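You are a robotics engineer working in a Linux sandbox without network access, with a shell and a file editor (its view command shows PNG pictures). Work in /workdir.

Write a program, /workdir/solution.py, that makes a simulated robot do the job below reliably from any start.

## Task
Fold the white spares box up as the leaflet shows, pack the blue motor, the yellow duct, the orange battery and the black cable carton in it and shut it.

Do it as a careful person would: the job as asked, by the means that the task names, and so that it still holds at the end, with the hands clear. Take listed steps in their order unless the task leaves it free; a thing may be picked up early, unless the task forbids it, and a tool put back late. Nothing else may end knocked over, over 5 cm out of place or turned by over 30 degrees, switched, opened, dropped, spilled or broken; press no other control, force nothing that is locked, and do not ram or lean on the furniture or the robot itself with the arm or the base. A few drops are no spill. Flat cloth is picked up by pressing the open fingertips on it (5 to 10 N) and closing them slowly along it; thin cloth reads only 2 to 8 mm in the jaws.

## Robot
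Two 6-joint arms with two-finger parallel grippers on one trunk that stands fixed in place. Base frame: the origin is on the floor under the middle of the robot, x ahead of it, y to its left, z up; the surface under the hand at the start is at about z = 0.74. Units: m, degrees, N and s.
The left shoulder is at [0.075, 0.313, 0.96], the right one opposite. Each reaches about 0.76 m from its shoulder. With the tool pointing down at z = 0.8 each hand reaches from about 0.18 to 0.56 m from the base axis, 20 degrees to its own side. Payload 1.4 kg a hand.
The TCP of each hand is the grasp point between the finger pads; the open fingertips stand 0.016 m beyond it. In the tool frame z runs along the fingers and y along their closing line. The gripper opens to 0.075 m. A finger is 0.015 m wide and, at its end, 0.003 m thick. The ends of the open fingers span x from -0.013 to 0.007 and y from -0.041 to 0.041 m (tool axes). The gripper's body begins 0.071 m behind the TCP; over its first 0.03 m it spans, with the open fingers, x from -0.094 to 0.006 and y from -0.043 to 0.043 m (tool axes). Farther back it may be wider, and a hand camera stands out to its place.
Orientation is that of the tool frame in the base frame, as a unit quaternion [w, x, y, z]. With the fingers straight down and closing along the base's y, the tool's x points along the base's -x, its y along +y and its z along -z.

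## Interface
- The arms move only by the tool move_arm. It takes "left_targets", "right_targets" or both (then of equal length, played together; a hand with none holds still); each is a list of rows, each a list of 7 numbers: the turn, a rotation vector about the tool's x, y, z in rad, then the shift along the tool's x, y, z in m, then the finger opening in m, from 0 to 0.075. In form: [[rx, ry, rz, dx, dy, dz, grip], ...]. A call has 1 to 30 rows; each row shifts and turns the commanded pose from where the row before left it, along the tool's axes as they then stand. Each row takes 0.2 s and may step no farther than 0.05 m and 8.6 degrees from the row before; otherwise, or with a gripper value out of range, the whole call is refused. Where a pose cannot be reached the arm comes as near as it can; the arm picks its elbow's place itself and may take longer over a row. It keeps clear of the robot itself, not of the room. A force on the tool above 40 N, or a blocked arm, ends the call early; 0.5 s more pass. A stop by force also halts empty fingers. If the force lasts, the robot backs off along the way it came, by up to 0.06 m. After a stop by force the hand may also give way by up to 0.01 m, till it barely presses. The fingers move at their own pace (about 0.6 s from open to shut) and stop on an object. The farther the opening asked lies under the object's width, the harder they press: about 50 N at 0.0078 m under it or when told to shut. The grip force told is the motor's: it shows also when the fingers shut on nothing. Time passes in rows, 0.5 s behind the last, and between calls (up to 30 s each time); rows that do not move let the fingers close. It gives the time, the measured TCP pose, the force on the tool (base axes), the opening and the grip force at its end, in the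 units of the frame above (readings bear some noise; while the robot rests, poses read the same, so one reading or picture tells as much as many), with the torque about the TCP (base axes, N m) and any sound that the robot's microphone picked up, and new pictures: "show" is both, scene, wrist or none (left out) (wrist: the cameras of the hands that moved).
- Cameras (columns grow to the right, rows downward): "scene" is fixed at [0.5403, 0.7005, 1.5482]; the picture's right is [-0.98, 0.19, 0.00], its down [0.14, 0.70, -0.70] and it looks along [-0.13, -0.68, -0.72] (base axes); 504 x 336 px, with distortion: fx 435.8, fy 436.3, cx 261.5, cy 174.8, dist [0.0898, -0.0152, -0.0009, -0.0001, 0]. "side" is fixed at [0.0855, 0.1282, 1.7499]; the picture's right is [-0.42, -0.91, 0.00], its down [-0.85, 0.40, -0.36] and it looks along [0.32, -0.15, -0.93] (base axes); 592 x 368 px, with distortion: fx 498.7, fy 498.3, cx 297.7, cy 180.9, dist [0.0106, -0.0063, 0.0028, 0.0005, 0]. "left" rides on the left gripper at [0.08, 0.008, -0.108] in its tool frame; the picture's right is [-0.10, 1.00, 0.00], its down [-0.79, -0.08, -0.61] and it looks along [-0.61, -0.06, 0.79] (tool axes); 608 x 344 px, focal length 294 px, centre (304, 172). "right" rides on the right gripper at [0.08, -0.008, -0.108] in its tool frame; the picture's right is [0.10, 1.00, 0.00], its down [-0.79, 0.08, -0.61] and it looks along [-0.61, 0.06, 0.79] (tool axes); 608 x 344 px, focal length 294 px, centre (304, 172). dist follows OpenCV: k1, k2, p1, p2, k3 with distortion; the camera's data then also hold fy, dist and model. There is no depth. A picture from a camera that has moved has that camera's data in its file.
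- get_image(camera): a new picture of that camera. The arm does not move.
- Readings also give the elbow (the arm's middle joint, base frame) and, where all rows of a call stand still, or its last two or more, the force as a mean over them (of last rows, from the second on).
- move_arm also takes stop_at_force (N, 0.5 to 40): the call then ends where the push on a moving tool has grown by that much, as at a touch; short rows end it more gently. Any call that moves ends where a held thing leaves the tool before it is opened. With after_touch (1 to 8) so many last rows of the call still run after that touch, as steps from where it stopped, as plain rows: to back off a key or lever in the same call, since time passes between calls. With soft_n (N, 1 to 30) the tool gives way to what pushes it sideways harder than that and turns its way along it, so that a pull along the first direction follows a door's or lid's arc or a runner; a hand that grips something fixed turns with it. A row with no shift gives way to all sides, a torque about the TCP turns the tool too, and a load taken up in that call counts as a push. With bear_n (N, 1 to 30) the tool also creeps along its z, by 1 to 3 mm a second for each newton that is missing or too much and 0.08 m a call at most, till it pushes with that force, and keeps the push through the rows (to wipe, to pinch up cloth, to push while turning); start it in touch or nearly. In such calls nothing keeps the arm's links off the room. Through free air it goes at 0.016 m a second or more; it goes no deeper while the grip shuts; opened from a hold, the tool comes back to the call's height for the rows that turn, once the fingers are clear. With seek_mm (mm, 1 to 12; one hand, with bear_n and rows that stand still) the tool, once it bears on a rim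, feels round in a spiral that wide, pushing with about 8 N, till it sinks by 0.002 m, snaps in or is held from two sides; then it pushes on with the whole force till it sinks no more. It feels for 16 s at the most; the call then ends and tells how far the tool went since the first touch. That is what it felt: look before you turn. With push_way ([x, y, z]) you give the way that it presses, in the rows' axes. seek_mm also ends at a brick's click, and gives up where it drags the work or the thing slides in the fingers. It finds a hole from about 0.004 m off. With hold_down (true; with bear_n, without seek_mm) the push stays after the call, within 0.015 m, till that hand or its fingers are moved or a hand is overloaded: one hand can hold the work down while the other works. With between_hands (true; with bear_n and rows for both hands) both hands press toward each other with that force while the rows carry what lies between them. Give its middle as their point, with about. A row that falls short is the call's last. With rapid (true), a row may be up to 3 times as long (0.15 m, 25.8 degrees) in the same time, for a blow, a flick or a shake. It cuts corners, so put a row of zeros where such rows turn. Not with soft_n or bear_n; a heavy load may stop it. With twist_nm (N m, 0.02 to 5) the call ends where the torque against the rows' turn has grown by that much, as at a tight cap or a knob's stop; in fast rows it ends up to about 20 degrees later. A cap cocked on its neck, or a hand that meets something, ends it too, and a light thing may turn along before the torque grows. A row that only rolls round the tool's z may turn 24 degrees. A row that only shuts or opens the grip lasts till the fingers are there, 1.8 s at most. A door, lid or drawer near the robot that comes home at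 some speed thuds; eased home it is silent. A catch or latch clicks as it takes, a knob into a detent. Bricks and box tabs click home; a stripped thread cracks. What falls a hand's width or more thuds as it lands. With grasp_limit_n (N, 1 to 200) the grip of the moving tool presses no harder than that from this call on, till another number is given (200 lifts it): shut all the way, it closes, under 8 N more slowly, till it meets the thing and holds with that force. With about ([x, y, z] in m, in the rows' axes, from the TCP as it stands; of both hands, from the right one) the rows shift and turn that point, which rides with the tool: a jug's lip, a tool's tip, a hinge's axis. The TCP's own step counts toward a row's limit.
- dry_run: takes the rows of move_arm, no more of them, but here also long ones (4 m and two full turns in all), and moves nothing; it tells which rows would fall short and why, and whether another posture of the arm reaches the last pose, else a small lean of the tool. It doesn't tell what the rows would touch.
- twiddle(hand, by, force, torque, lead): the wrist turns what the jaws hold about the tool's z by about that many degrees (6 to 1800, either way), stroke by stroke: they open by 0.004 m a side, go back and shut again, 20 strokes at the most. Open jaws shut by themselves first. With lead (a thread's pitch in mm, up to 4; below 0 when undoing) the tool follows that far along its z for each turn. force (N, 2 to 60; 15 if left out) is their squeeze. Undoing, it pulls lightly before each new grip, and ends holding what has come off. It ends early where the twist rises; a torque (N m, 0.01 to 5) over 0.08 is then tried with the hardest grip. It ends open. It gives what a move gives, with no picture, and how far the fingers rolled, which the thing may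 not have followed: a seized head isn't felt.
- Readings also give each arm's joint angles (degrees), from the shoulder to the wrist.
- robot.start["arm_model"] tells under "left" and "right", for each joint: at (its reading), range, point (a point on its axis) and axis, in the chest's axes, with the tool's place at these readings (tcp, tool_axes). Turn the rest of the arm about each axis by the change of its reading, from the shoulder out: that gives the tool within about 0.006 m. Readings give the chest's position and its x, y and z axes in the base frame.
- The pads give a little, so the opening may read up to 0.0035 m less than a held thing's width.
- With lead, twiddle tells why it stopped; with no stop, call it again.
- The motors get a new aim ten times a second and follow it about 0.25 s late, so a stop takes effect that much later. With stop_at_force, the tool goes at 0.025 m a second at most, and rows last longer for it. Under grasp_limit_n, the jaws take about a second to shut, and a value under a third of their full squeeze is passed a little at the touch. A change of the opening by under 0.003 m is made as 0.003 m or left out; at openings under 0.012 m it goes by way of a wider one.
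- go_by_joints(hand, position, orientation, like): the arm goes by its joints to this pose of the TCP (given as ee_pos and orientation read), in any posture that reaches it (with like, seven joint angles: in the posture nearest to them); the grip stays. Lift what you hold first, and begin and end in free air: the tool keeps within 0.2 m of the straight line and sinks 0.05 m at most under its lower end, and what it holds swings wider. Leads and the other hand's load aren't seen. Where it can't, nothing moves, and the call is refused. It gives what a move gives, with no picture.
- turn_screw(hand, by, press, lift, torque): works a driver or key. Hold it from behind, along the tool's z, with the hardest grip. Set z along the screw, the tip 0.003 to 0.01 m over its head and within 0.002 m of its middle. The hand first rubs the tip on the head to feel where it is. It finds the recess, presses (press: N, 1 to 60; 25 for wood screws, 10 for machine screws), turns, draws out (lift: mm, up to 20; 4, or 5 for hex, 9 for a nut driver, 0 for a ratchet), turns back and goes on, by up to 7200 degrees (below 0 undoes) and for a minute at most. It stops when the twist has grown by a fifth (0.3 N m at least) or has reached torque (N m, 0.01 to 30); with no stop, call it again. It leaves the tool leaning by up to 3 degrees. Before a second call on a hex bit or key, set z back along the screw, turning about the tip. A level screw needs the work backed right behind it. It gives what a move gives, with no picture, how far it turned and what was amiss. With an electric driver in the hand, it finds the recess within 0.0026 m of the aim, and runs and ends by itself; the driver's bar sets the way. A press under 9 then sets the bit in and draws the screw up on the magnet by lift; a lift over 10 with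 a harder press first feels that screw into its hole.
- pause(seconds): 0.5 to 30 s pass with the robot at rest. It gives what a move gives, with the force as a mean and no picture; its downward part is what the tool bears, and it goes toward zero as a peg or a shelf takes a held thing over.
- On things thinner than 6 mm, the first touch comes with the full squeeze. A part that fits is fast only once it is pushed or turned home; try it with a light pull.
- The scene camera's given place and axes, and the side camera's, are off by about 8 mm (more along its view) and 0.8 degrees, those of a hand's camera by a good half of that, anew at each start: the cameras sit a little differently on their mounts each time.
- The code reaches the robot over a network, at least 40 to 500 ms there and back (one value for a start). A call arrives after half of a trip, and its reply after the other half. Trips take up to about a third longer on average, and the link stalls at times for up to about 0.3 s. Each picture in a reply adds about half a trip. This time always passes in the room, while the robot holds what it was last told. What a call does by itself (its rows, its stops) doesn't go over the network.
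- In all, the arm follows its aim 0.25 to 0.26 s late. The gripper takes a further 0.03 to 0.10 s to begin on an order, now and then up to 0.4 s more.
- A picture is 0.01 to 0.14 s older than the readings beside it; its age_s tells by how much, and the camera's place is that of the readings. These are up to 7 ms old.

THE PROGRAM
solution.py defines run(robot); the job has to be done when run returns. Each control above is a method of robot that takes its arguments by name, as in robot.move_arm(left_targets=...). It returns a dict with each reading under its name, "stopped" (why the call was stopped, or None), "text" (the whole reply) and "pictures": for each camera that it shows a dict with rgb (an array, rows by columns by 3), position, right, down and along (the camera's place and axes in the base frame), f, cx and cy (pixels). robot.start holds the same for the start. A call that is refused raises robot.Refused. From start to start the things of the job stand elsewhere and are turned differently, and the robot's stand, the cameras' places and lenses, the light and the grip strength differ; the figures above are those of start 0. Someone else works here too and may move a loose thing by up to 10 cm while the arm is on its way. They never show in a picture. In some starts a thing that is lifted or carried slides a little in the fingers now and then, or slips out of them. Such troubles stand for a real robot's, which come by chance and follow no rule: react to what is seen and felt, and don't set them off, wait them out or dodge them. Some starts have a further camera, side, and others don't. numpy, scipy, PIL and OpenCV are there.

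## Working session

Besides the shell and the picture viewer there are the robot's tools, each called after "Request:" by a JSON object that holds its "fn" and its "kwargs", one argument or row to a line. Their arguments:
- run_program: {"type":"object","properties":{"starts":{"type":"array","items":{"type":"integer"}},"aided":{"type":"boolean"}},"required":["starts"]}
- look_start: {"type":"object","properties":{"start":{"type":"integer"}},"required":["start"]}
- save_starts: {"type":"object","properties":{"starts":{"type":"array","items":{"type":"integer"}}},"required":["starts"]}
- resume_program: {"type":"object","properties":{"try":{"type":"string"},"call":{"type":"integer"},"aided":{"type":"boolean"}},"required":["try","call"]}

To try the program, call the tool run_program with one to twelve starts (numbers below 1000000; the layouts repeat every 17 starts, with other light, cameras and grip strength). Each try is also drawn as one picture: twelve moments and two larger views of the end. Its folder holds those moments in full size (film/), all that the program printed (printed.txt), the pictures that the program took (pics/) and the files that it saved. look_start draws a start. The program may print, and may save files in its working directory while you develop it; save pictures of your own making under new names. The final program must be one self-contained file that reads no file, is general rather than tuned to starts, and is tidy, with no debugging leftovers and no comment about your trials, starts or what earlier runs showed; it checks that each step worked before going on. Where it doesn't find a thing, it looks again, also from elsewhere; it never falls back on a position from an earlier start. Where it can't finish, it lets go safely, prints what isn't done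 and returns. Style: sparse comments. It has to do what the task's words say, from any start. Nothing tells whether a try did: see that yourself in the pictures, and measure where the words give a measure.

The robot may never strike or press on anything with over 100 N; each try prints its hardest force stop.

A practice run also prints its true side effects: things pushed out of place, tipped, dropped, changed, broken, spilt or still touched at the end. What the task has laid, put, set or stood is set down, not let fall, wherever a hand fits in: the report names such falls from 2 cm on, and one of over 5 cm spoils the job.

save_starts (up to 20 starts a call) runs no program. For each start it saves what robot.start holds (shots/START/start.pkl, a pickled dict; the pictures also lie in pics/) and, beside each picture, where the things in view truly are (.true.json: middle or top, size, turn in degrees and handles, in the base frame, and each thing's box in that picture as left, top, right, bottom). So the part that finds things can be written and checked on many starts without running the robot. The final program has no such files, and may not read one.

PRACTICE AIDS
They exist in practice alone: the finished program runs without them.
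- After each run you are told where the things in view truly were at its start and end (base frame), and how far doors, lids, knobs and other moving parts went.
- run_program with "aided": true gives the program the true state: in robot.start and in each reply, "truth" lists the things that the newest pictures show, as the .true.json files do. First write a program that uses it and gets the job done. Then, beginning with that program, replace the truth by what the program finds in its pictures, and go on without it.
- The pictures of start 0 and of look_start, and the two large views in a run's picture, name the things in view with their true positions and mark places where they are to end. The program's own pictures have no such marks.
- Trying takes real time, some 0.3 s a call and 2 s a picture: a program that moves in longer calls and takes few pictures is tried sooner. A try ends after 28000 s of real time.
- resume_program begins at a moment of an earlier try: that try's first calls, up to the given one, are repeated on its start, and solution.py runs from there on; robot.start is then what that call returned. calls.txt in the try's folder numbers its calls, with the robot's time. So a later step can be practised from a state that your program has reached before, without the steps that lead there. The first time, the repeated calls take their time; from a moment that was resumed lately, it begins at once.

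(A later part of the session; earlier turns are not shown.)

```bash
cd /workdir; grep -v "^{" runs/002_start0/printed.txt | sed -n 3,200p | grep -v "^left\|^chest" | cut -c1-400 | head -50; python3 -c "
from PIL import Image
import glob
fs=sorted(glob.glob('runs/002_start0/pics/00[1-7]_right.png'))
W=Image.new('RGB',(608*2,344*3))
for i,f in enumerate(fs): W.paste(Image.open(f).rotate(180),((i%2)*608,(i//2)*344))
W.resize((W.width*3//2,W.height*3//2),Image.LANCZOS).save('v/a.png')
"
```

```text
go right [ 0.45 -0.05  0.97] -> [0.4479, -0.052, 0.973] [-0.3  0.5  0.4] None
time: 1.9
right_ee_pos: [0.4479, -0.052, 0.973]
right_orientation: [0.212, 0.003, 0.977, 0.003]
right_force: [-6.8, -4.3, -2.8]
right_torque: [0.06, -0.02, -0.04]
right_finger_gap: 0.0749
right_finger_force: 0.1
right_joint angles: [34.5, 31.7, 0.0, 66.0, 61.6, 103.4, 32.4]
right_elbow: [0.1911, -0.2101, 1.1852]
right joints allow a turn about the tool's z of: [80.0, -150.0]
go right [0.55 0.   0.98] -> [0.5155, -0.0109, 0.9862] [-2.9 -4.1  1.3] None
time: 3.3
right_ee_pos: [0.5155, -0.0109, 0.9862]
right_orientation: [0.251, 0.006, 0.968, 0.027]
right_force: [-3.2, -1.4, -0.7]
right_torque: [0.21, -0.29, 0.0]
right_finger_gap: 0.0749
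right_finger_force: 0.0
right_joint angles: [34.1, 57.9, 0.0, 17.7, 78.2, 103.4, 31.6]
right_elbow: [0.262, -0.1629, 1.1]
right hand out of reach, approached as far as the arm can: row 3 (row 3: joint 4 at its end (1 is at the shoulder); short by 0.024 m and 0.0 degrees)
right joints allow a turn about the tool's z of: [0.0, 0.0]
go right [0.58 0.1  1.  ] -> [0.529, -0.0011, 0.9839] [-4.6 -6.7  2.1] None
time: 4.2
right_ee_pos: [0.529, -0.0011, 0.9839]
right_orientation: [0.273, 0.009, 0.961, 0.043]
right_force: [-3.4, -1.0, -2.4]
right_torque: [0.5, -0.62, 0.0]
right_finger_gap: 0.0749
right_finger_force: 0.2
right_joint angles: [34.1, 58.9, 0.0, 17.5, 74.2, 103.4, 31.7]
right_elbow: [0.2639, -0.1619, 1.0961]
right hand out of reach, approached as far as the arm can: row 1 (row 1: joint 4 at its end (1 is at the shoulder); short by 0.026 m and 0.0 degrees)
right joints allow a turn about the tool's z of: [0.0, 0.0]
go right [ 0.58 -0.02  0.92] -> [0.4986, -0.1429, 0.8866] [ 0.8  1.6 -0.2] None
time: 6.0
right_ee_pos: [0.4986, -0.1429, 0.8866]
right_orientation: [0.203, 0.0, 0.979, -0.007]
right_force: [8.6, 3.1, -0.2]
right_torque: [-0.02, 0.07, -0.05]
right_finger_gap: 0.0749
right_finger_force: 0.0
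right_joint angles: [21.1, 34.3, 0.0, 81.5, 42.5, 99.0, 19.4]
right_elbow: [0.2179, -0.2389, 1.178]
right joints allow a turn about the tool's z of: [100.0, -140.0]
go right [0.38 0.06 0.9 ] -> [0.3106, -0.061, 0.8791] [-0.6 -1.8 -0.3] None
time: 8.4
right_ee_pos: [0.3106, -0.061, 0.8791]
right_orientation: [-0.158, -0.002, 0.987, 0.006]
```

View /workdir/v/a.png

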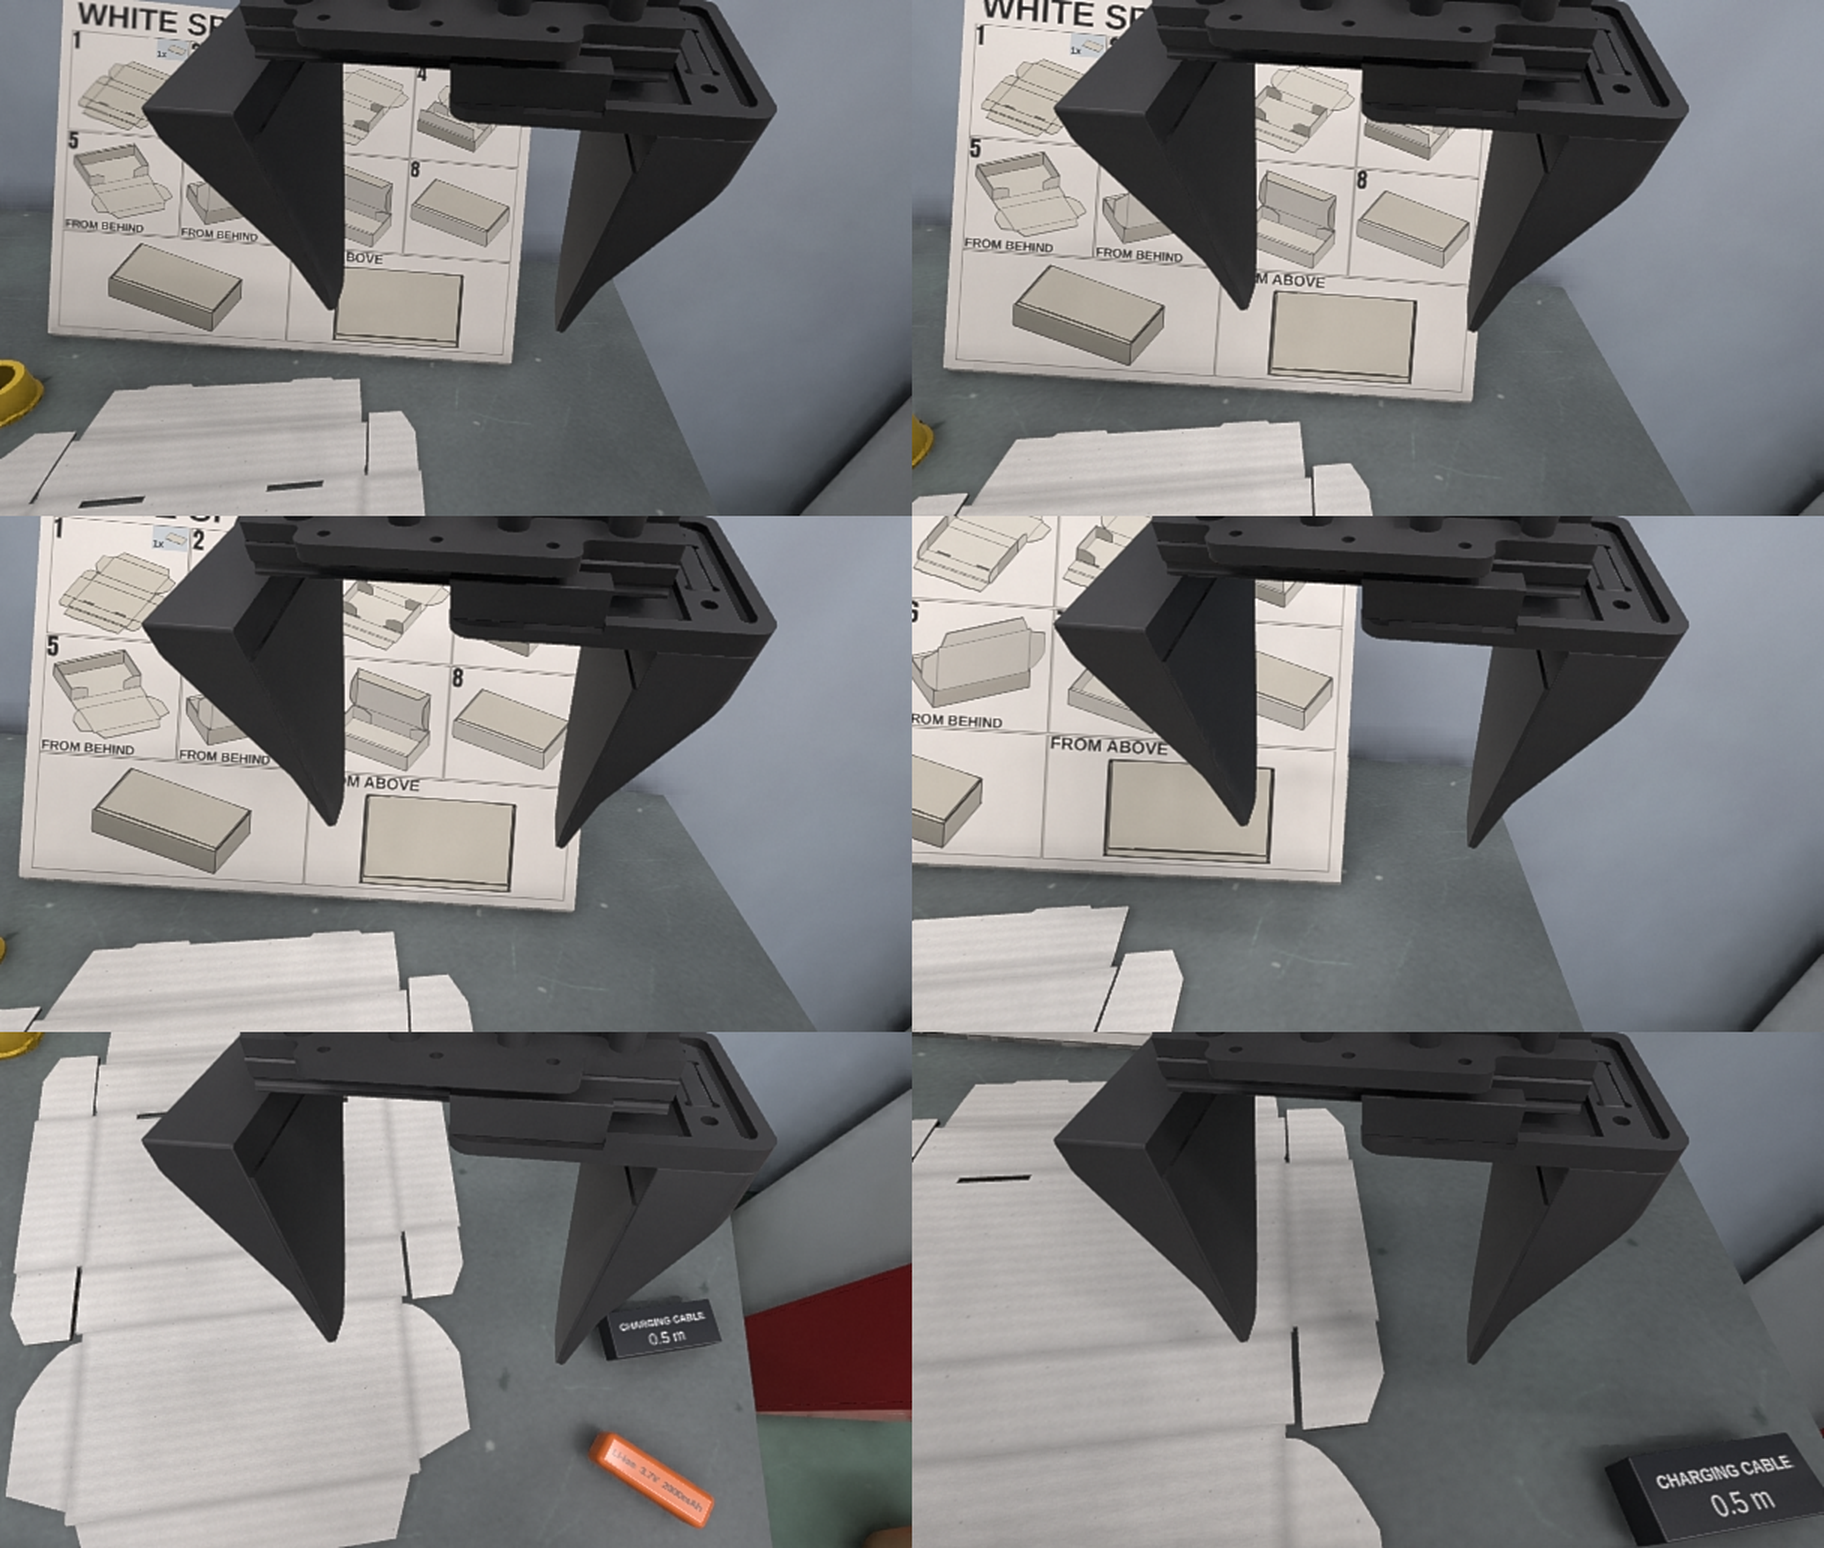

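```bash
cd /workdir; python3 -c "
import pickle,numpy as np
np.set_printoptions(precision=4,suppress=True)
from scipy.spatial.transform import Rotation as Rot
for s in [0,1,2,5]:
  d=pickle.load(open(f'shots/{s}/start.pkl','rb'))
  for h in ['left','right']:
    m=d['arm_model'][h]
    P=np.array(m['point']);A=np.array(m['axis']);q=np.array(m['at']);tcp=np.array(m['tcp']);T=np.array(m['tool_axes']).T
    # bring to the zero pose
    P=np.vstack([P,tcp])
    for j in range(7):
        if j==2: continue
        R=Rot.from_rotvec(-np.radians(q[j])*A[j]/np.linalg.norm(A[j])).as_matrix()
        P[j+1:]=(P[j+1:]-P[j])@R.T+P[j]; A[j+1:]=A[j+1:]@R.T; T=R@T
    if s<2: print(s,h);print(np.hstack([P[:7],A]));print(P[7],T.ravel())
"
```

```text
0 left
[[ 0.06    0.3    -0.0409  0.      0.     -1.    ]
 [ 0.08    0.3     0.      0.0001  1.      0.    ]
 [ 0.08    0.3     0.      0.      0.      0.    ]
 [ 0.0801  0.3     0.264   0.0001  1.     -0.    ]
 [ 0.02    0.3     0.5089  0.0001  1.      0.    ]
 [-0.0195  0.3     0.5829 -1.      0.0001  0.    ]
 [ 0.02    0.2647  0.583   0.0001  1.0001 -0.0001]]
[0.064  0.1337 0.583 ] [ 1.      0.     -0.0001 -0.0002  0.0001 -1.0001 -0.      1.0001  0.0001]
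0 right
[[ 0.06   -0.3    -0.0409  0.      0.      1.    ]
 [ 0.08   -0.3     0.      0.      1.      0.    ]
 [ 0.08   -0.3     0.      0.      0.      0.    ]
 [ 0.08   -0.3     0.264   0.      1.     -0.    ]
 [ 0.0199 -0.3     0.5089  0.      1.      0.    ]
 [-0.0196 -0.3     0.5829  1.     -0.     -0.0001]
 [ 0.0199 -0.2647  0.5829 -0.      1.      0.0001]]
[ 0.0639 -0.1336  0.5828] [ 1.     -0.0001 -0.     -0.      0.0001  1.     -0.0001 -1.      0.0001]
1 left
[[ 0.06    0.3    -0.0409  0.      0.     -1.    ]
 [ 0.08    0.3     0.     -0.0001  1.      0.    ]
 [ 0.08    0.3     0.      0.      0.      0.    ]
 [ 0.08    0.2999  0.264  -0.0001  1.      0.    ]
 [ 0.0201  0.3     0.509  -0.0001  1.      0.    ]
 [-0.0194  0.3     0.5829 -1.     -0.0001  0.    ]
 [ 0.0201  0.2647  0.5829 -0.0001  1.     -0.    ]]
[0.0641 0.1337 0.5828] [ 1.      0.      0.0001  0.0001 -0.0001 -1.      0.      1.      0.    ]
1 right
[[ 0.06   -0.3    -0.0409  0.      0.      1.    ]
 [ 0.08   -0.3    -0.      0.      1.      0.    ]
 [ 0.08   -0.3    -0.      0.      0.      0.    ]
 [ 0.08   -0.3     0.264   0.      1.     -0.    ]
 [ 0.02   -0.3     0.509   0.      1.     -0.    ]
 [-0.0194 -0.3     0.583   1.0001 -0.      0.0001]
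 [ 0.02   -0.2647  0.583  -0.      1.      0.0001]]
[ 0.064  -0.1337  0.583 ] [ 1.      0.     -0.     -0.      0.0001  1.      0.     -1.      0.0001]
```

```bash
cd /workdir; mkdir -p dev; cat > dev/kin.py <<'E'
import numpy as np
from scipy.spatial.transform import Rotation as Rot

def rx(a): return Rot.from_euler('x', a, degrees=True).as_matrix()
def ry(a): return Rot.from_euler('y', a, degrees=True).as_matrix()
def rz(a): return Rot.from_euler('z', a, degrees=True).as_matrix()
def quat(q): return Rot.from_quat([q[1], q[2], q[3], q[0]]).as_matrix()
def rotvec(R): return Rot.from_matrix(R).as_rotvec()
def rotm(v): return Rot.from_rotvec(v).as_matrix()
DOWN = np.diag([-1., 1., -1.])
MIRROR = np.diag([1., -1., 1.])
LIMITS = np.array([[-148, 173], [-88, 118], [18, 175], [-88, 88], [2, 178], [-118, 118.]])
UPPER, FORE, FORE_BEND = 0.264, np.hypot(0.06, 0.245), np.degrees(np.arctan2(0.06, 0.245))
TCP = np.array([0.044, 0, 0.1664])

def fk(hand, q):
    q = [q[0], q[1], *q[-4:]]
    R = rz(q[0]); p = np.array([0.06, -0.3, 0.96]) + R @ [0.02, 0, 0]
    R = R @ ry(q[1]); p = p + R @ [0, 0, UPPER]
    R = R @ ry(q[2]); p = p + R @ [-0.06, 0, 0.245]
    R = R @ ry(q[3]); p = p + R @ [0, 0, 0.074]
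    R = R @ rx(q[4] - 90) @ rz(q[5]); p = p + R @ TCP
    return (p, R) if hand == 'right' else (MIRROR @ p, MIRROR @ R @ MIRROR)

def ik(hand, p, R):
    """Joint angles and the margin to the nearest limit in degrees (below 0: out of reach)."""
    if hand == 'left':
        p, R = MIRROR @ p, MIRROR @ R @ MIRROR
    w = p - R @ TCP - [0.06, -0.3, 0.96]
    q1 = np.degrees(np.arctan2(w[1], w[0]))
    M = rz(-q1) @ R
    pitch = np.degrees(np.arctan2(M[0, 2], M[2, 2])) % 360
    q5 = 90 - np.degrees(np.arcsin(np.clip(M[1, 2], -1, 1)))
    q6 = np.degrees(np.arctan2(M[1, 0], M[1, 1]))
    a = np.hypot(w[0], w[1]) - 0.02 - 0.074 * np.sin(np.radians(pitch))
    b = w[2] - 0.074 * np.cos(np.radians(pitch))
    c = (a * a + b * b - UPPER ** 2 - FORE ** 2) / (2 * UPPER * FORE)
    bend = np.arccos(np.clip(c, -1, 1))
    q2 = np.degrees(np.arctan2(a, b) - np.arctan2(FORE * np.sin(bend), UPPER + FORE * np.cos(bend)))
    q3 = np.degrees(bend) + FORE_BEND
    q = np.array([q1, q2, q3, pitch - q2 - q3, q5, q6])
    margin = min((q - LIMITS[:, 0]).min(), (LIMITS[:, 1] - q).min())
    return q, margin - 100 * max(c - 1, 0)
E
python3 -c "
import sys; sys.path.insert(0,'dev')
from kin import *
import pickle
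np.set_printoptions(precision=4,suppress=True)
for s in [0,1,2]:
  d=pickle.load(open(f'shots/{s}/start.pkl','rb'))
  for h in ['left','right']:
    p,R=fk(h,d[h+'_joint angles']); print(p-d[h+'_ee_pos'],np.degrees(rotvec(R.T@quat(d[h+'_orientation']))), ik(h,p,R), d[h+'_joint angles'])
"
cat > dev/t1.py <<'E'
def run(robot):
    np.set_printoptions(precision=4,suppress=True,linewidth=200)
    last=robot.start
    cmd={h:(np.array(last[h+'_ee_pos']),quat(last[h+'_orientation'])) for h in ('left','right')}
    def go(h,p,R,g=0.075,show='wrist'):
        p0,R0=cmd[h]; p=np.array(p,float)
        print('ik',ik(h,p,R))
        rv=Rot.from_matrix(R0.T@R).as_rotvec()
        n=int(max(np.ceil(np.linalg.norm(p-p0)/0.03),np.ceil(np.linalg.norm(rv)/0.12),1))
        rows=[];Rc=R0
        for i in range(n):
            rows.append([*(rv/n),*(Rc.T@(p-p0)/n),g]); Rc=Rc@Rot.from_rotvec(rv/n).as_matrix()
        r=robot.move_arm(**{h+'_targets':rows},show=show)
        cmd[h]=(p,R)
        print('go',h,p,'->',r[h+'_ee_pos']-p,np.degrees(Rot.from_matrix(R.T@quat(r[h+'_orientation'])).as_rotvec()).round(1),r['stopped'],r[h+'_force'])
        return r
    A=rz(20)@ry(-80)@DOWN
    go('right',[0.5,-0.05,1.0],rz(20)@ry(-40)@DOWN,0,'none')
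    go('right',[0.6,-0.02,1.05],A,0)
    go('right',[0.66,0.02,1.08],A,0)
    go('right',[0.66,0.02,1.0],A,0)
    go('right',[0.63,0.08,1.05],rz(35)@ry(-80)@DOWN,0)
    go('right',[0.69,-0.08,1.08],rz(10)@ry(-80)@DOWN,0)
    go('right',[0.69,-0.08,1.0],rz(10)@ry(-80)@DOWN,0)
E
cat dev/kin.py dev/t1.py > solution.py
```

```text
[ 0.     -0.0001 -0.0001] [-0.0098 -0.0608 -0.0135] (array([-39.6,   4.2,  96.4,  79. ,  90.4, -39.5]), np.float64(8.999999999999972)) [-39.6, 4.2, 0.0, 96.4, 79.0, 90.4, -39.5]
[-0.0004  0.     -0.0004] [-0.0914 -0.1457 -0.0269] (array([31.6, 16.6, 91.7, 71.1, 89.4, 31.4]), np.float64(16.900000000000006)) [31.6, 16.6, 0.0, 91.7, 71.1, 89.4, 31.4]
[ 0.     -0.0001 -0.0001] [-0.0003  0.0303 -0.0855] (array([23.5,  3.5, 90.7, 85.8, 89.5, 23.3]), np.float64(2.200000000000074)) [23.5, 3.5, 0.0, 90.7, 85.8, 89.5, 23.3]
[ 0.0002 -0.0002 -0.0003] [ 0.0096 -0.0261 -0.0426] (array([33.7, 20.4, 86.7, 72.6, 89.5, 33.4]), np.float64(15.399999999999977)) [33.7, 20.4, 0.0, 86.7, 72.6, 89.5, 33.4]
[0.0001 0.0002 0.0003] [ 0.1006  0.0655 -0.0282] (array([-33. ,   5.2, 100.3,  74.3,  90.4, -32.8]), np.float64(13.699999999999989)) [-33.0, 5.2, 0.0, 100.3, 74.3, 90.4, -32.8]
[-0.0002  0.0001 -0.    ] [0.0393 0.0179 0.0558] (array([31.2, 16. , 83. , 81.2, 89.7, 30.8]), np.float64(6.799999999999983)) [31.2, 16.0, 0.0, 83.0, 81.2, 89.7, 30.8]
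```

Request:
{"fn": "run_program", "kwargs": {
  "starts": [0]
}}

```text
start 0: the program ran to its end; ended at 12 s after 7 calls; force stops 0; side effects: none; picture: runs/003_start0/film.png
truly, at the start (base frame, m): white spares box middle [0.442, 0.069, 0.741], turned 101.0 degrees; blue motor middle [0.34, 0.307, 0.754], turned -18.0 degrees; white spares box inside top [0.44, 0.069, 0.743], turned 101.0 degrees; yellow duct middle [0.546, 0.265, 0.753], turned 122.0 degrees; orange battery middle [0.26, -0.199, 0.75], turned -120.0 degrees; black cable carton middle [0.348, -0.211, 0.749], turned -78.0 degrees; white spares box left lid wing middle [0.309, -0.071, 0.741], turned to 0.0 degrees (shut 90.0, open 0.0); white spares box left back ear middle [0.387, -0.066, 0.741], turned to 0.0 degrees (shut 90.0, open 0.0); spinner nut middle [0.315, 0.505, 0.749], turned -90.0 degrees; white spares box left side middle [0.465, -0.051, 0.741], turned to 0.0 degrees (shut 90.0, open 0.0); white spares box lid middle [0.29, 0.04, 0.741], turned to -0.0 degrees (shut 90.0, open 0.0); white spares box lid flap middle [0.221, 0.026, 0.741], turned to 0.0 degrees (shut 90.0, open 0.0); guard ring nut middle [0.31, 0.585, 0.746], turned -90.0 degrees; white spares box back wall middle [0.363, 0.054, 0.741], turned to -0.0 degrees (shut 90.0, open 0.0); desk fan motor middle [0.31, 0.67, 0.778], turned -90.0 degrees; white spares box left front ear middle [0.545, -0.035, 0.741], turned to -0.0 degrees (shut 90.0, open 0.0)
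truly, at the end (base frame, m): white spares box middle [0.442, 0.069, 0.741], turned 101.0 degrees; blue motor middle [0.34, 0.307, 0.754], turned -18.0 degrees; white spares box inside top [0.44, 0.069, 0.743], turned 101.0 degrees; yellow duct middle [0.546, 0.265, 0.753], turned 122.0 degrees; orange battery middle [0.26, -0.199, 0.75], turned -120.0 degrees; black cable carton middle [0.348, -0.211, 0.749], turned -78.0 degrees; spares box leaflet middle [0.725, 0.081, 0.873], turned -87.0 degrees; spinner nut middle [0.315, 0.505, 0.749], turned -90.0 degrees; guard ring nut middle [0.31, 0.585, 0.746], turned -90.0 degrees; white spares box left front ear middle [0.545, -0.035, 0.741], turned to -0.0 degrees (shut 90.0, open 0.0); desk fan motor middle [0.31, 0.67, 0.778], turned -90.0 degrees; front guard middle [0.465, 0.545, 0.767], turned -90.0 degrees; white spares box inner wall middle [0.566, 0.093, 0.741], turned to 0.0 degrees (shut 90.0, open 0.0); white spares box wall top middle [0.543, 0.089, 0.741], turned to -0.0 degrees (shut 90.0, open 0.0); white spares box left side middle [0.465, -0.051, 0.741], turned to 0.0 degrees (shut 90.0, open 0.0); white spares box front wall middle [0.52, 0.084, 0.741], turned to -0.0 degrees (shut 90.0, open 0.0)
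truly, parts that move: white spares box left lid wing turns from 90 (shut) to 0 (open) degrees: 0 at the start, 0 to 0 on the way, 0 at the end; white spares box left back ear turns from 90 (shut) to 0 (open) degrees: 0 at the start, 0 to 0 on the way, 0 at the end; white spares box left side turns from 90 (shut) to 0 (open) degrees: 0 at the start, 0 to 0 on the way, 0 at the end; white spares box lid turns from 90 (shut) to 0 (open) degrees: -0 at the start, -0 to -0 on the way, -0 at the end; white spares box lid flap turns from 90 (shut) to 0 (open) degrees: 0 at the start, 0 to 0 on the way, 0 at the end; white spares box back wall turns from 90 (shut) to 0 (open) degrees: -0 at the start, -0 to -0 on the way, -0 at the end; white spares box left front ear turns from 90 (shut) to 0 (open) degrees: -0 at the start, -0 to -0 on the way, -0 at the end; white spares box front wall turns from 90 (shut) to 0 (open) degrees: -0 at the start, -0 to -0 on the way, -0 at the end
ik (array([31.2182, 25.8744, 74.3968, 40.2722, 97.1837,  8.6391]), np.float64(47.727816574426555))
go right [ 0.5  -0.05  1.  ] -> [-0.0045  0.0008  0.0019] [-0.1  0.6 -0. ] None [-5.3, -2.2, -2.0]
ik (array([ 29.9516,  26.1561,  91.763 , -17.7695,  99.7989,   1.7451]), np.float64(70.230463422399))
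go right [ 0.6  -0.02  1.05] -> [-0.002   0.0021  0.0125] [-0.4 -1.2  0.3] None [-2.1, -0.9, -0.4]
ik (array([ 30.464 ,  43.2948,  57.4802,  -0.6094, 100.3032,   1.8369]), np.float64(39.48018981206518))
go right [0.66 0.02 1.08] -> [-0.0017 -0.0047  0.0034] [-0.1 -0.5  0.2] None [-6.0, -2.7, -0.8]
ik (array([ 30.464 ,  45.3953,  72.1488, -17.3785, 100.3032,   1.8369]), np.float64(54.14879116559638))
go right [0.66 0.02 1.  ] -> [-0.0006 -0.0013  0.0148] [-0.2 -1.2  0.3] None [3.7, 2.5, 2.6]
ik (array([33.3031, 44.2312, 62.7299, -6.9568, 88.3289, -0.2947]), np.float64(44.72990263288541))
go right [0.63 0.08 1.05] -> [-0.0002 -0.0033 -0.0009] [ 0.5 -0.2  0.3] None [-4.1, -3.8, -3.1]
ik (array([ 22.0514,  39.709 ,  63.538 ,  -3.0263, 101.8656,   2.1231]), np.float64(45.53800789154174))
go right [ 0.69 -0.08  1.08] -> [ 0.0019  0.0018 -0.0122] [-0.5  0.6 -0.7] None [4.2, 1.8, -1.2]
ik (array([ 22.0514,  42.5006,  77.2025, -19.4824, 101.8656,   2.1231]), np.float64(59.20247918241556))
go right [ 0.69 -0.08  1.  ] -> [0.0025 0.003  0.0177] [-0.3 -1.7 -0.2] None [-0.4, -0.1, 2.7]
```

```bash
cd /workdir; ls runs/003_start0/pics; python3 -c "
from PIL import Image
import glob
fs=sorted(glob.glob('runs/003_start0/pics/00[1-9]_right.png'))
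W=Image.new('RGB',(608*2,344*3))
for i,f in enumerate(fs): W.paste(Image.open(f).rotate(180),((i%2)*608,(i//2)*344))
W.resize((W.width*3//2,W.height*3//2),Image.LANCZOS).save('v/a.png')
"
```

```text
000_left.json
000_left.png
000_right.json
000_right.png
000_scene.json
000_scene.png
000_side.json
000_side.png
002_right.json
002_right.png
003_right.json
003_right.png
005_right.json
005_right.png
006_right.json
006_right.png
007_right.json
007_right.png
008_right.json
008_right.png
```

View /workdir/v/a.png

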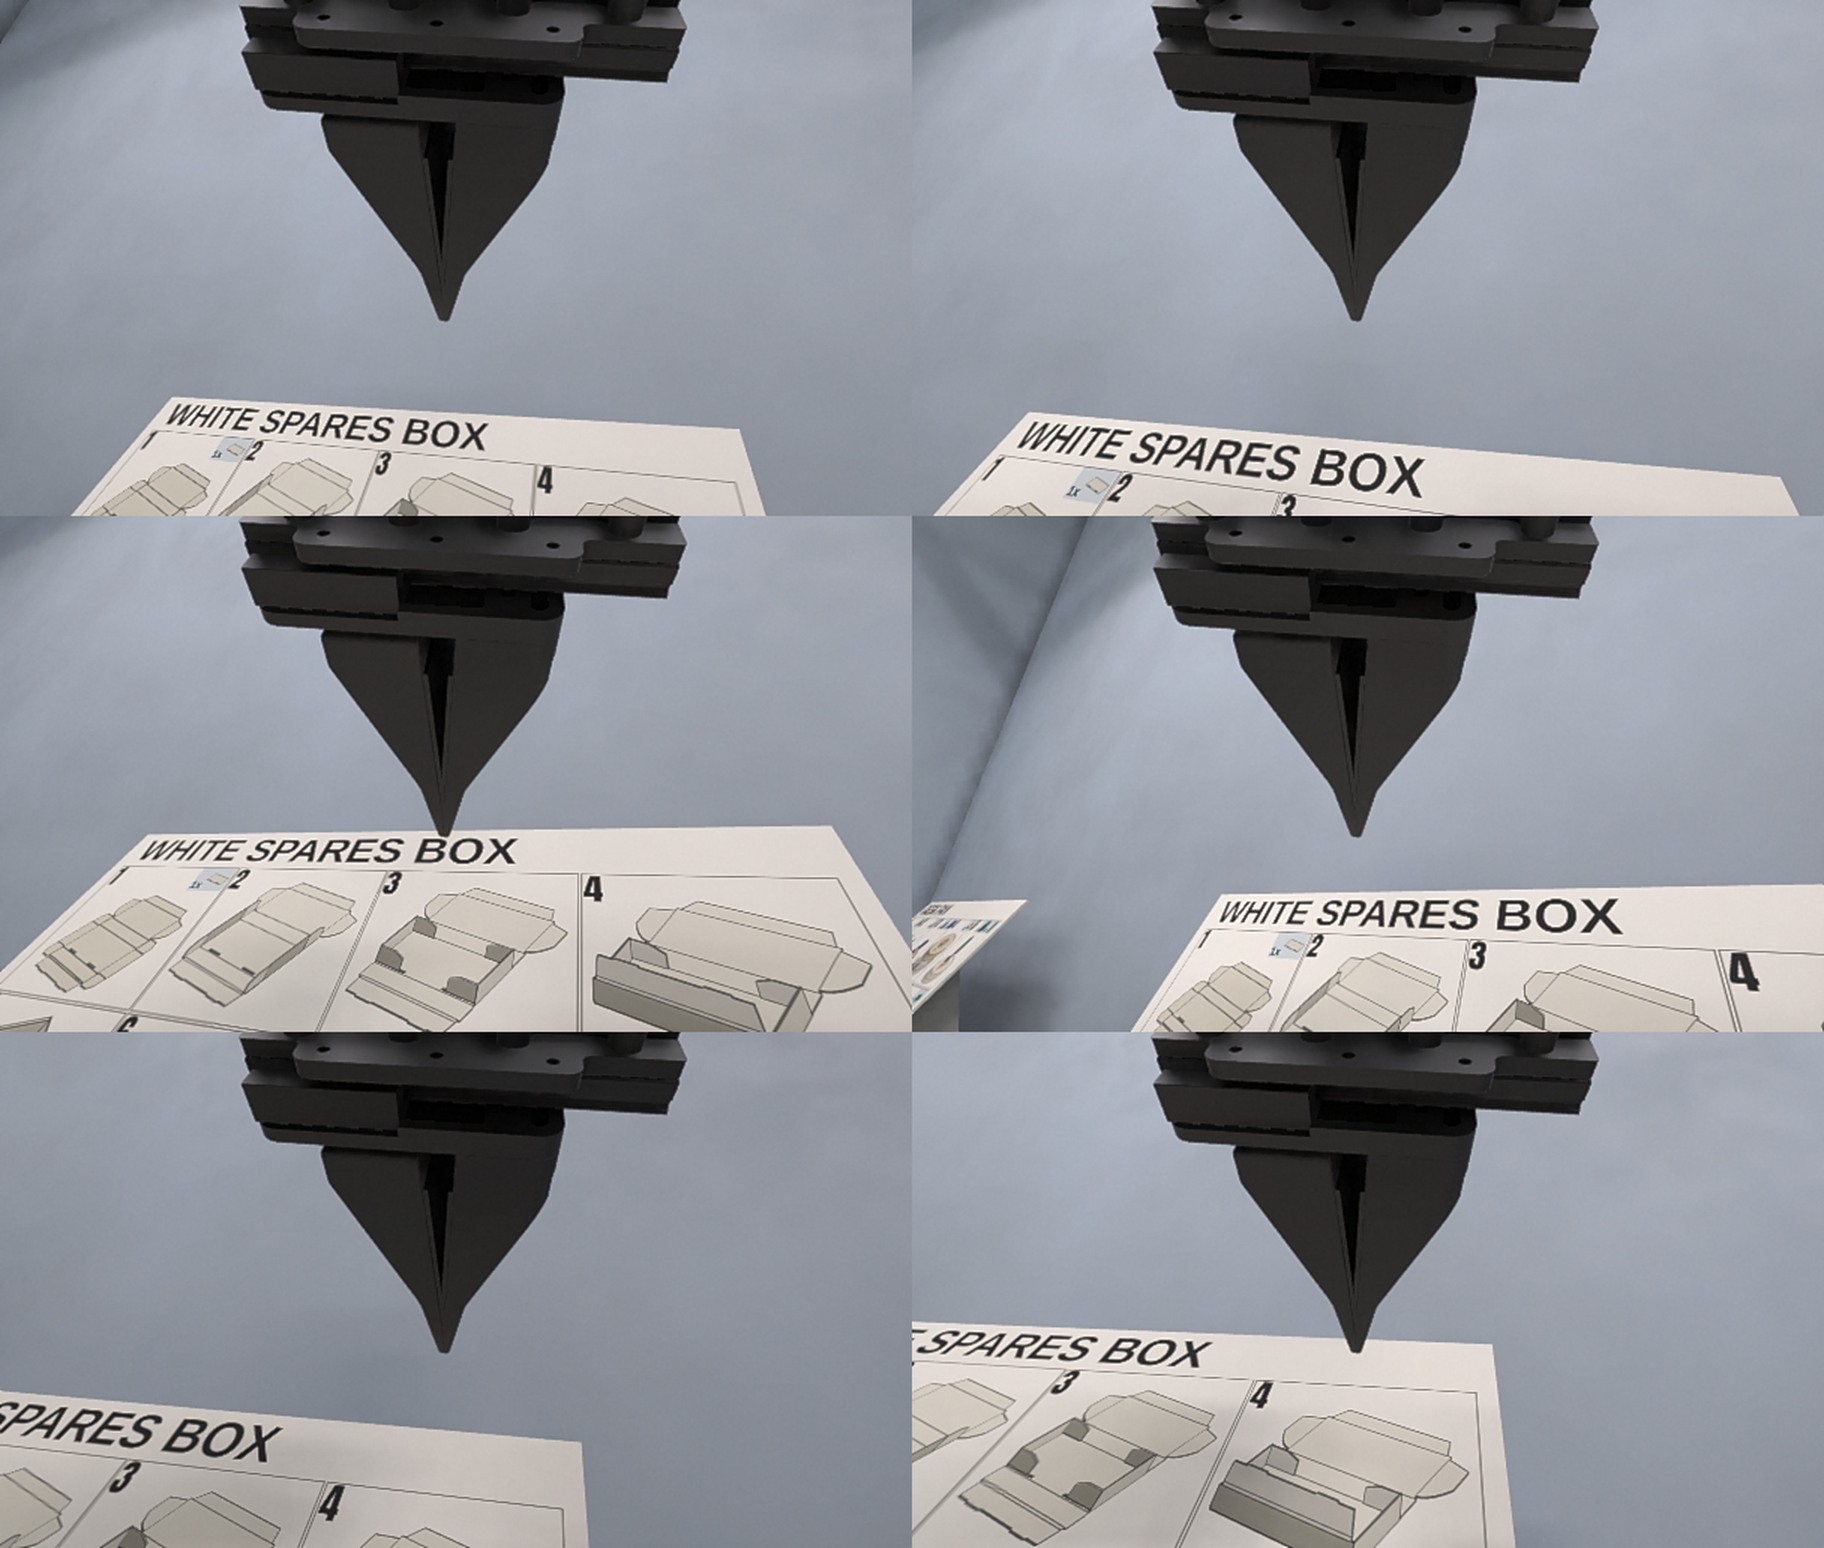

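```bash
cd /workdir; python3 -c "
from PIL import Image
a=Image.open('runs/002_start0/pics/003_right.png').rotate(180).crop((20,70,400,260)).resize((1520,760),Image.BICUBIC)
b=Image.open('runs/002_start0/pics/004_right.png').rotate(180).crop((0,0,300,150)).resize((1520,760),Image.BICUBIC)
W=Image.new('RGB',(1520,1520));W.paste(a,(0,0));W.paste(b,(0,760));W.resize((1200,1200)).save('v/a.png')
"
```

```text
(no output)
```

View /workdir/v/a.png

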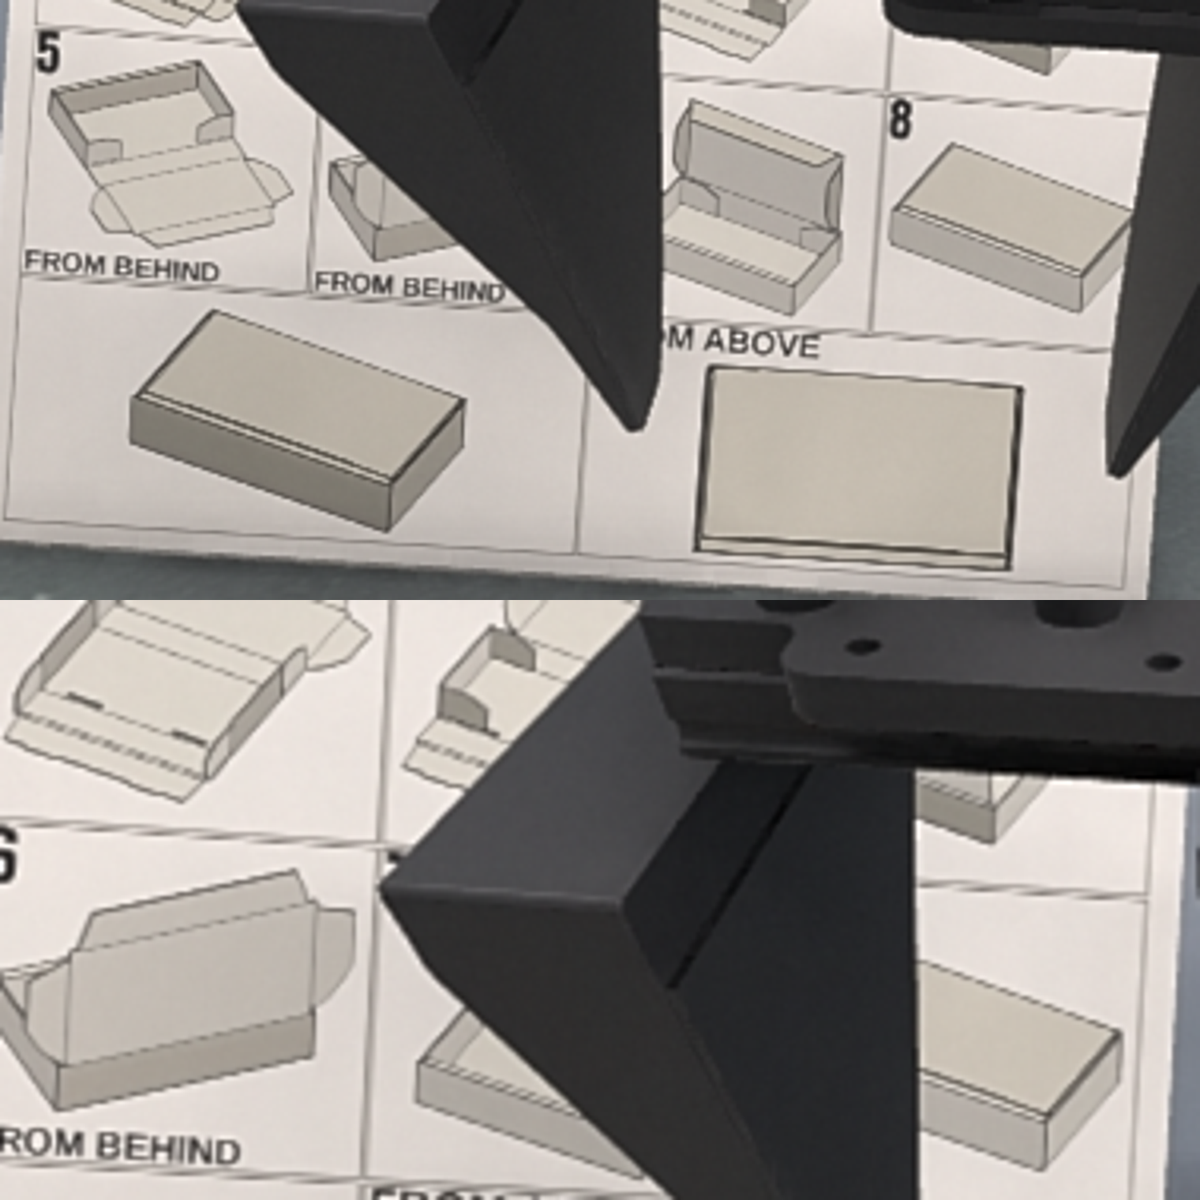

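```bash
cd /workdir; cat > dev/geo0.py <<'E'
import json,glob,pickle,numpy as np,cv2,collections
np.set_printoptions(precision=1,suppress=True)
acc=collections.defaultdict(lambda: collections.defaultdict(list))
for s in range(17):
    T={}
    for f in glob.glob(f'shots/{s}/pics/*.true.json'):
        for t in json.load(open(f))['things']: T[t['name']]=t
    b=T['white spares box'];a=np.radians(b['yaw']);R=np.array([[np.cos(a),np.sin(a)],[-np.sin(a),np.cos(a)]])
    for n,t in T.items():
        if n.startswith('white spares box '):
            for k in ('centre','pivot','top'):
                if k in t: acc[n][k].append(R@(np.array(t[k][:2])-b['centre'][:2])*1000)
            if 'handles' in t: acc[n]['h'].append(R@(np.array(t['handles'][0][:2])-b['centre'][:2])*1000)
            if 'axis' in t: acc[n]['axis'].append(R@np.array(t['axis'][:2]))
for n,d in sorted(acc.items()):
    print(n[17:],{k:(np.mean(v,0),np.std(v,0).max().round(1)) for k,v in d.items()},len(list(d.values())[0]))
E
python3 dev/geo0.py | sed 's/array//g;s/np.float64//g'
```

```text
back wall {'centre': (([ 0.3, 79.8]), (0.7)), 'pivot': (([ 0.2, 59.1]), (0.6)), 'axis': (([ 1., -0.]), (0.0))} 14
front wall {'centre': (([ -0.3, -79.7]), (0.5)), 'pivot': (([ -0. , -59.2]), (0.4)), 'axis': (([-1.,  0.]), (0.0))} 13
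inner wall {'centre': (([  -0.2, -127.1]), (0.6)), 'pivot': (([  -0.4, -106.9]), (0.6)), 'h': (([  -0.3, -139.2]), (0.7)), 'axis': (([-1.,  0.]), (0.0))} 9
inside {'top': (([0.1, 1.7]), (0.5))} 17
left back ear {'centre': (([-121.8,   79.4]), (0.6)), 'pivot': (([-122.7,   55.9]), (0.7)), 'h': (([-113.4,   96.6]), (0.7)), 'axis': (([ 1., -0.]), (0.0))} 10
left front ear {'centre': (([-122. ,  -81.3]), (0.6)), 'pivot': (([-123. ,  -55.6]), (0.6)), 'h': (([-113.7, -100.7]), (0.6)), 'axis': (([-1.,  0.]), (0.0))} 13
left lid wing {'centre': (([-111.5,  157. ]), (0.7)), 'pivot': (([-96.5, 154.6]), (0.7)), 'h': (([-121.7,  166.2]), (0.9)), 'axis': (([0., 1.]), (0.0))} 9
left side {'centre': (([-122.4,    0.3]), (0.6)), 'pivot': (([-101.4,    0.3]), (0.5)), 'axis': (([0., 1.]), (0.0))} 11
lid {'centre': (([  0.3, 154.3]), (0.7)), 'pivot': (([  0.2, 100.2]), (0.6)), 'axis': (([ 1., -0.]), (0.0))} 11
lid flap {'centre': (([  0.7, 224.4]), (1.0)), 'pivot': (([  0.8, 208.4]), (0.8)), 'h': (([  1. , 233.2]), (1.0)), 'axis': (([ 1., -0.]), (0.0))} 5
right back ear {'centre': (([122.1,  78.8]), (0.8)), 'pivot': (([122.8,  55.4]), (0.8)), 'h': (([117.9,  95.9]), (0.7)), 'axis': (([ 1., -0.]), (0.0))} 12
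right front ear {'centre': (([121.7, -81.6]), (0.8)), 'pivot': (([122.6, -56. ]), (0.7)), 'h': (([ 117.4, -101.3]), (0.6)), 'axis': (([-1.,  0.]), (0.0))} 12
right lid wing {'centre': (([112.1, 156.4]), (1.0)), 'pivot': (([ 97.4, 153.9]), (0.8)), 'h': (([122.2, 165.6]), (0.9)), 'axis': (([-0., -1.]), (0.0))} 10
right side {'centre': (([122.1,  -0.2]), (0.5)), 'pivot': (([101.4,  -0.2]), (0.6)), 'axis': (([-0., -1.]), (0.0))} 11
wall top {'centre': (([  -0.2, -103.7]), (0.8)), 'pivot': (([   0.1, -100.1]), (0.4)), 'axis': (([-1.,  0.]), (0.0))} 11
```

```bash
cd /workdir; cat > dev/geo1.py <<'E'
import json,glob,pickle,numpy as np,cv2
def project(c,P):
    d=P-c['position']; x=d@c['right'];y=d@c['down'];z=d@c['along'];x=x/z;y=y/z
    if 'dist' in c:
        k1,k2,p1,p2,k3=c['dist'];r2=x*x+y*y;g=1+k1*r2+k2*r2*r2+k3*r2**3
        x,y=x*g+2*p1*x*y+p2*(r2+2*x*x),y*g+p1*(r2+2*y*y)+2*p2*x*y
    return np.stack([c['f']*x+c['cx'],c.get('fy',c['f'])*y+c['cy']],-1)
S=2
X,Y=np.meshgrid(np.arange(-170*S,170*S+1)/S/1000,np.arange(265*S,-175*S-1,-1)/S/1000)
ims=[]
for s,cam in [(0,'side'),(15,'side'),(7,'side'),(4,'side'),(3,'side'),(0,'scene'),(1,'scene'),(3,'scene'),(6,'scene'),(8,'side')]:
    d=pickle.load(open(f'shots/{s}/start.pkl','rb'));c=d['pictures'][cam]
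    b=[t for t in json.load(open(f'shots/{s}/pics/000_{cam}.true.json'))['things'] if t['name']=='white spares box'][0]
    a=np.radians(b['yaw'])
    P=np.stack([b['centre'][0]+X*np.cos(a)-Y*np.sin(a),b['centre'][1]+X*np.sin(a)+Y*np.cos(a),X*0+0.743],-1)
    uv=project(c,P).astype(np.float32)
    im=cv2.remap(c['rgb'].mean(2).astype(np.float32),uv[...,0],uv[...,1],cv2.INTER_CUBIC)
    w=np.median(im[500:600,240:440]);g=np.median(im[300:330,5:40]);ims.append(np.clip((im-g)/(w-g),0,1.2))
out=[]
for im in ims:
    H=np.eye(3,dtype=np.float32)
    m=cv2.dilate((ims[0]>0.6).astype(np.uint8),np.ones((25,25)))
    for bl in (21,7,1):
        _,H=cv2.findTransformECC(cv2.GaussianBlur(ims[0],(0,0),bl),cv2.GaussianBlur(im,(0,0),bl),H,cv2.MOTION_HOMOGRAPHY,(3,60,1e-6),None,1)
    out.append(cv2.warpPerspective(im,H,im.shape[::-1],flags=cv2.INTER_CUBIC|cv2.WARP_INVERSE_MAP))
M=np.median(out,0)
np.save('v/blank.npy',M)
ys,xs=np.nonzero(M>0.5)
I=cv2.cvtColor(cv2.resize((np.clip(M,0,1.2)*210).astype(np.uint8),None,fx=2,fy=2,interpolation=cv2.INTER_CUBIC),cv2.COLOR_GRAY2BGR)
for x in range(-160,161,20): cv2.line(I,((x+170)*4,0),((x+170)*4,15),(0,0,255)); cv2.putText(I,str(x),((x+170)*4,28),0,0.45,(0,255,255))
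for y in range(-160,261,20): cv2.line(I,(0,(265-y)*4),(15,(265-y)*4),(0,0,255)); cv2.putText(I,str(y),(17,(265-y)*4),0,0.45,(0,255,255))
cv2.imwrite('v/a.png',I)
cs,_=cv2.findContours((M>0.5).astype(np.uint8),cv2.RETR_LIST,cv2.CHAIN_APPROX_NONE)
c=max(cs,key=cv2.contourArea);p=cv2.approxPolyDP(c,1.6,True)[:,0]
print([(float(x/S-170),float(265-y/S)) for x,y in p])
E
python3 dev/geo1.py
```

```text
Traceback (most recent call last):
  File "/workdir/dev/geo1.py", line 24, in <module>
    _,H=cv2.findTransformECC(cv2.GaussianBlur(ims[0],(0,0),bl),cv2.GaussianBlur(im,(0,0),bl),H,cv2.MOTION_HOMOGRAPHY,(3,60,1e-6),None,1)
        ~~~~~~~~~~~~~~~~~~~~^^^^^^^^^^^^^^^^^^^^^^^^^^^^^^^^^^^^^^^^^^^^^^^^^^^^^^^^^^^^^^^^^^^^^^^^^^^^^^^^^^^^^^^^^^^^^^^^^^^^^^^^^^^^
cv2.error: OpenCV(4.12.0) /io/opencv/modules/video/src/ecc.cpp:589: error: (-7:Iterations do not converge) The algorithm stopped before its convergence. The correlation is going to be minimized. Images may be uncorrelated or non-overlapped in function 'findTransformECC'
```

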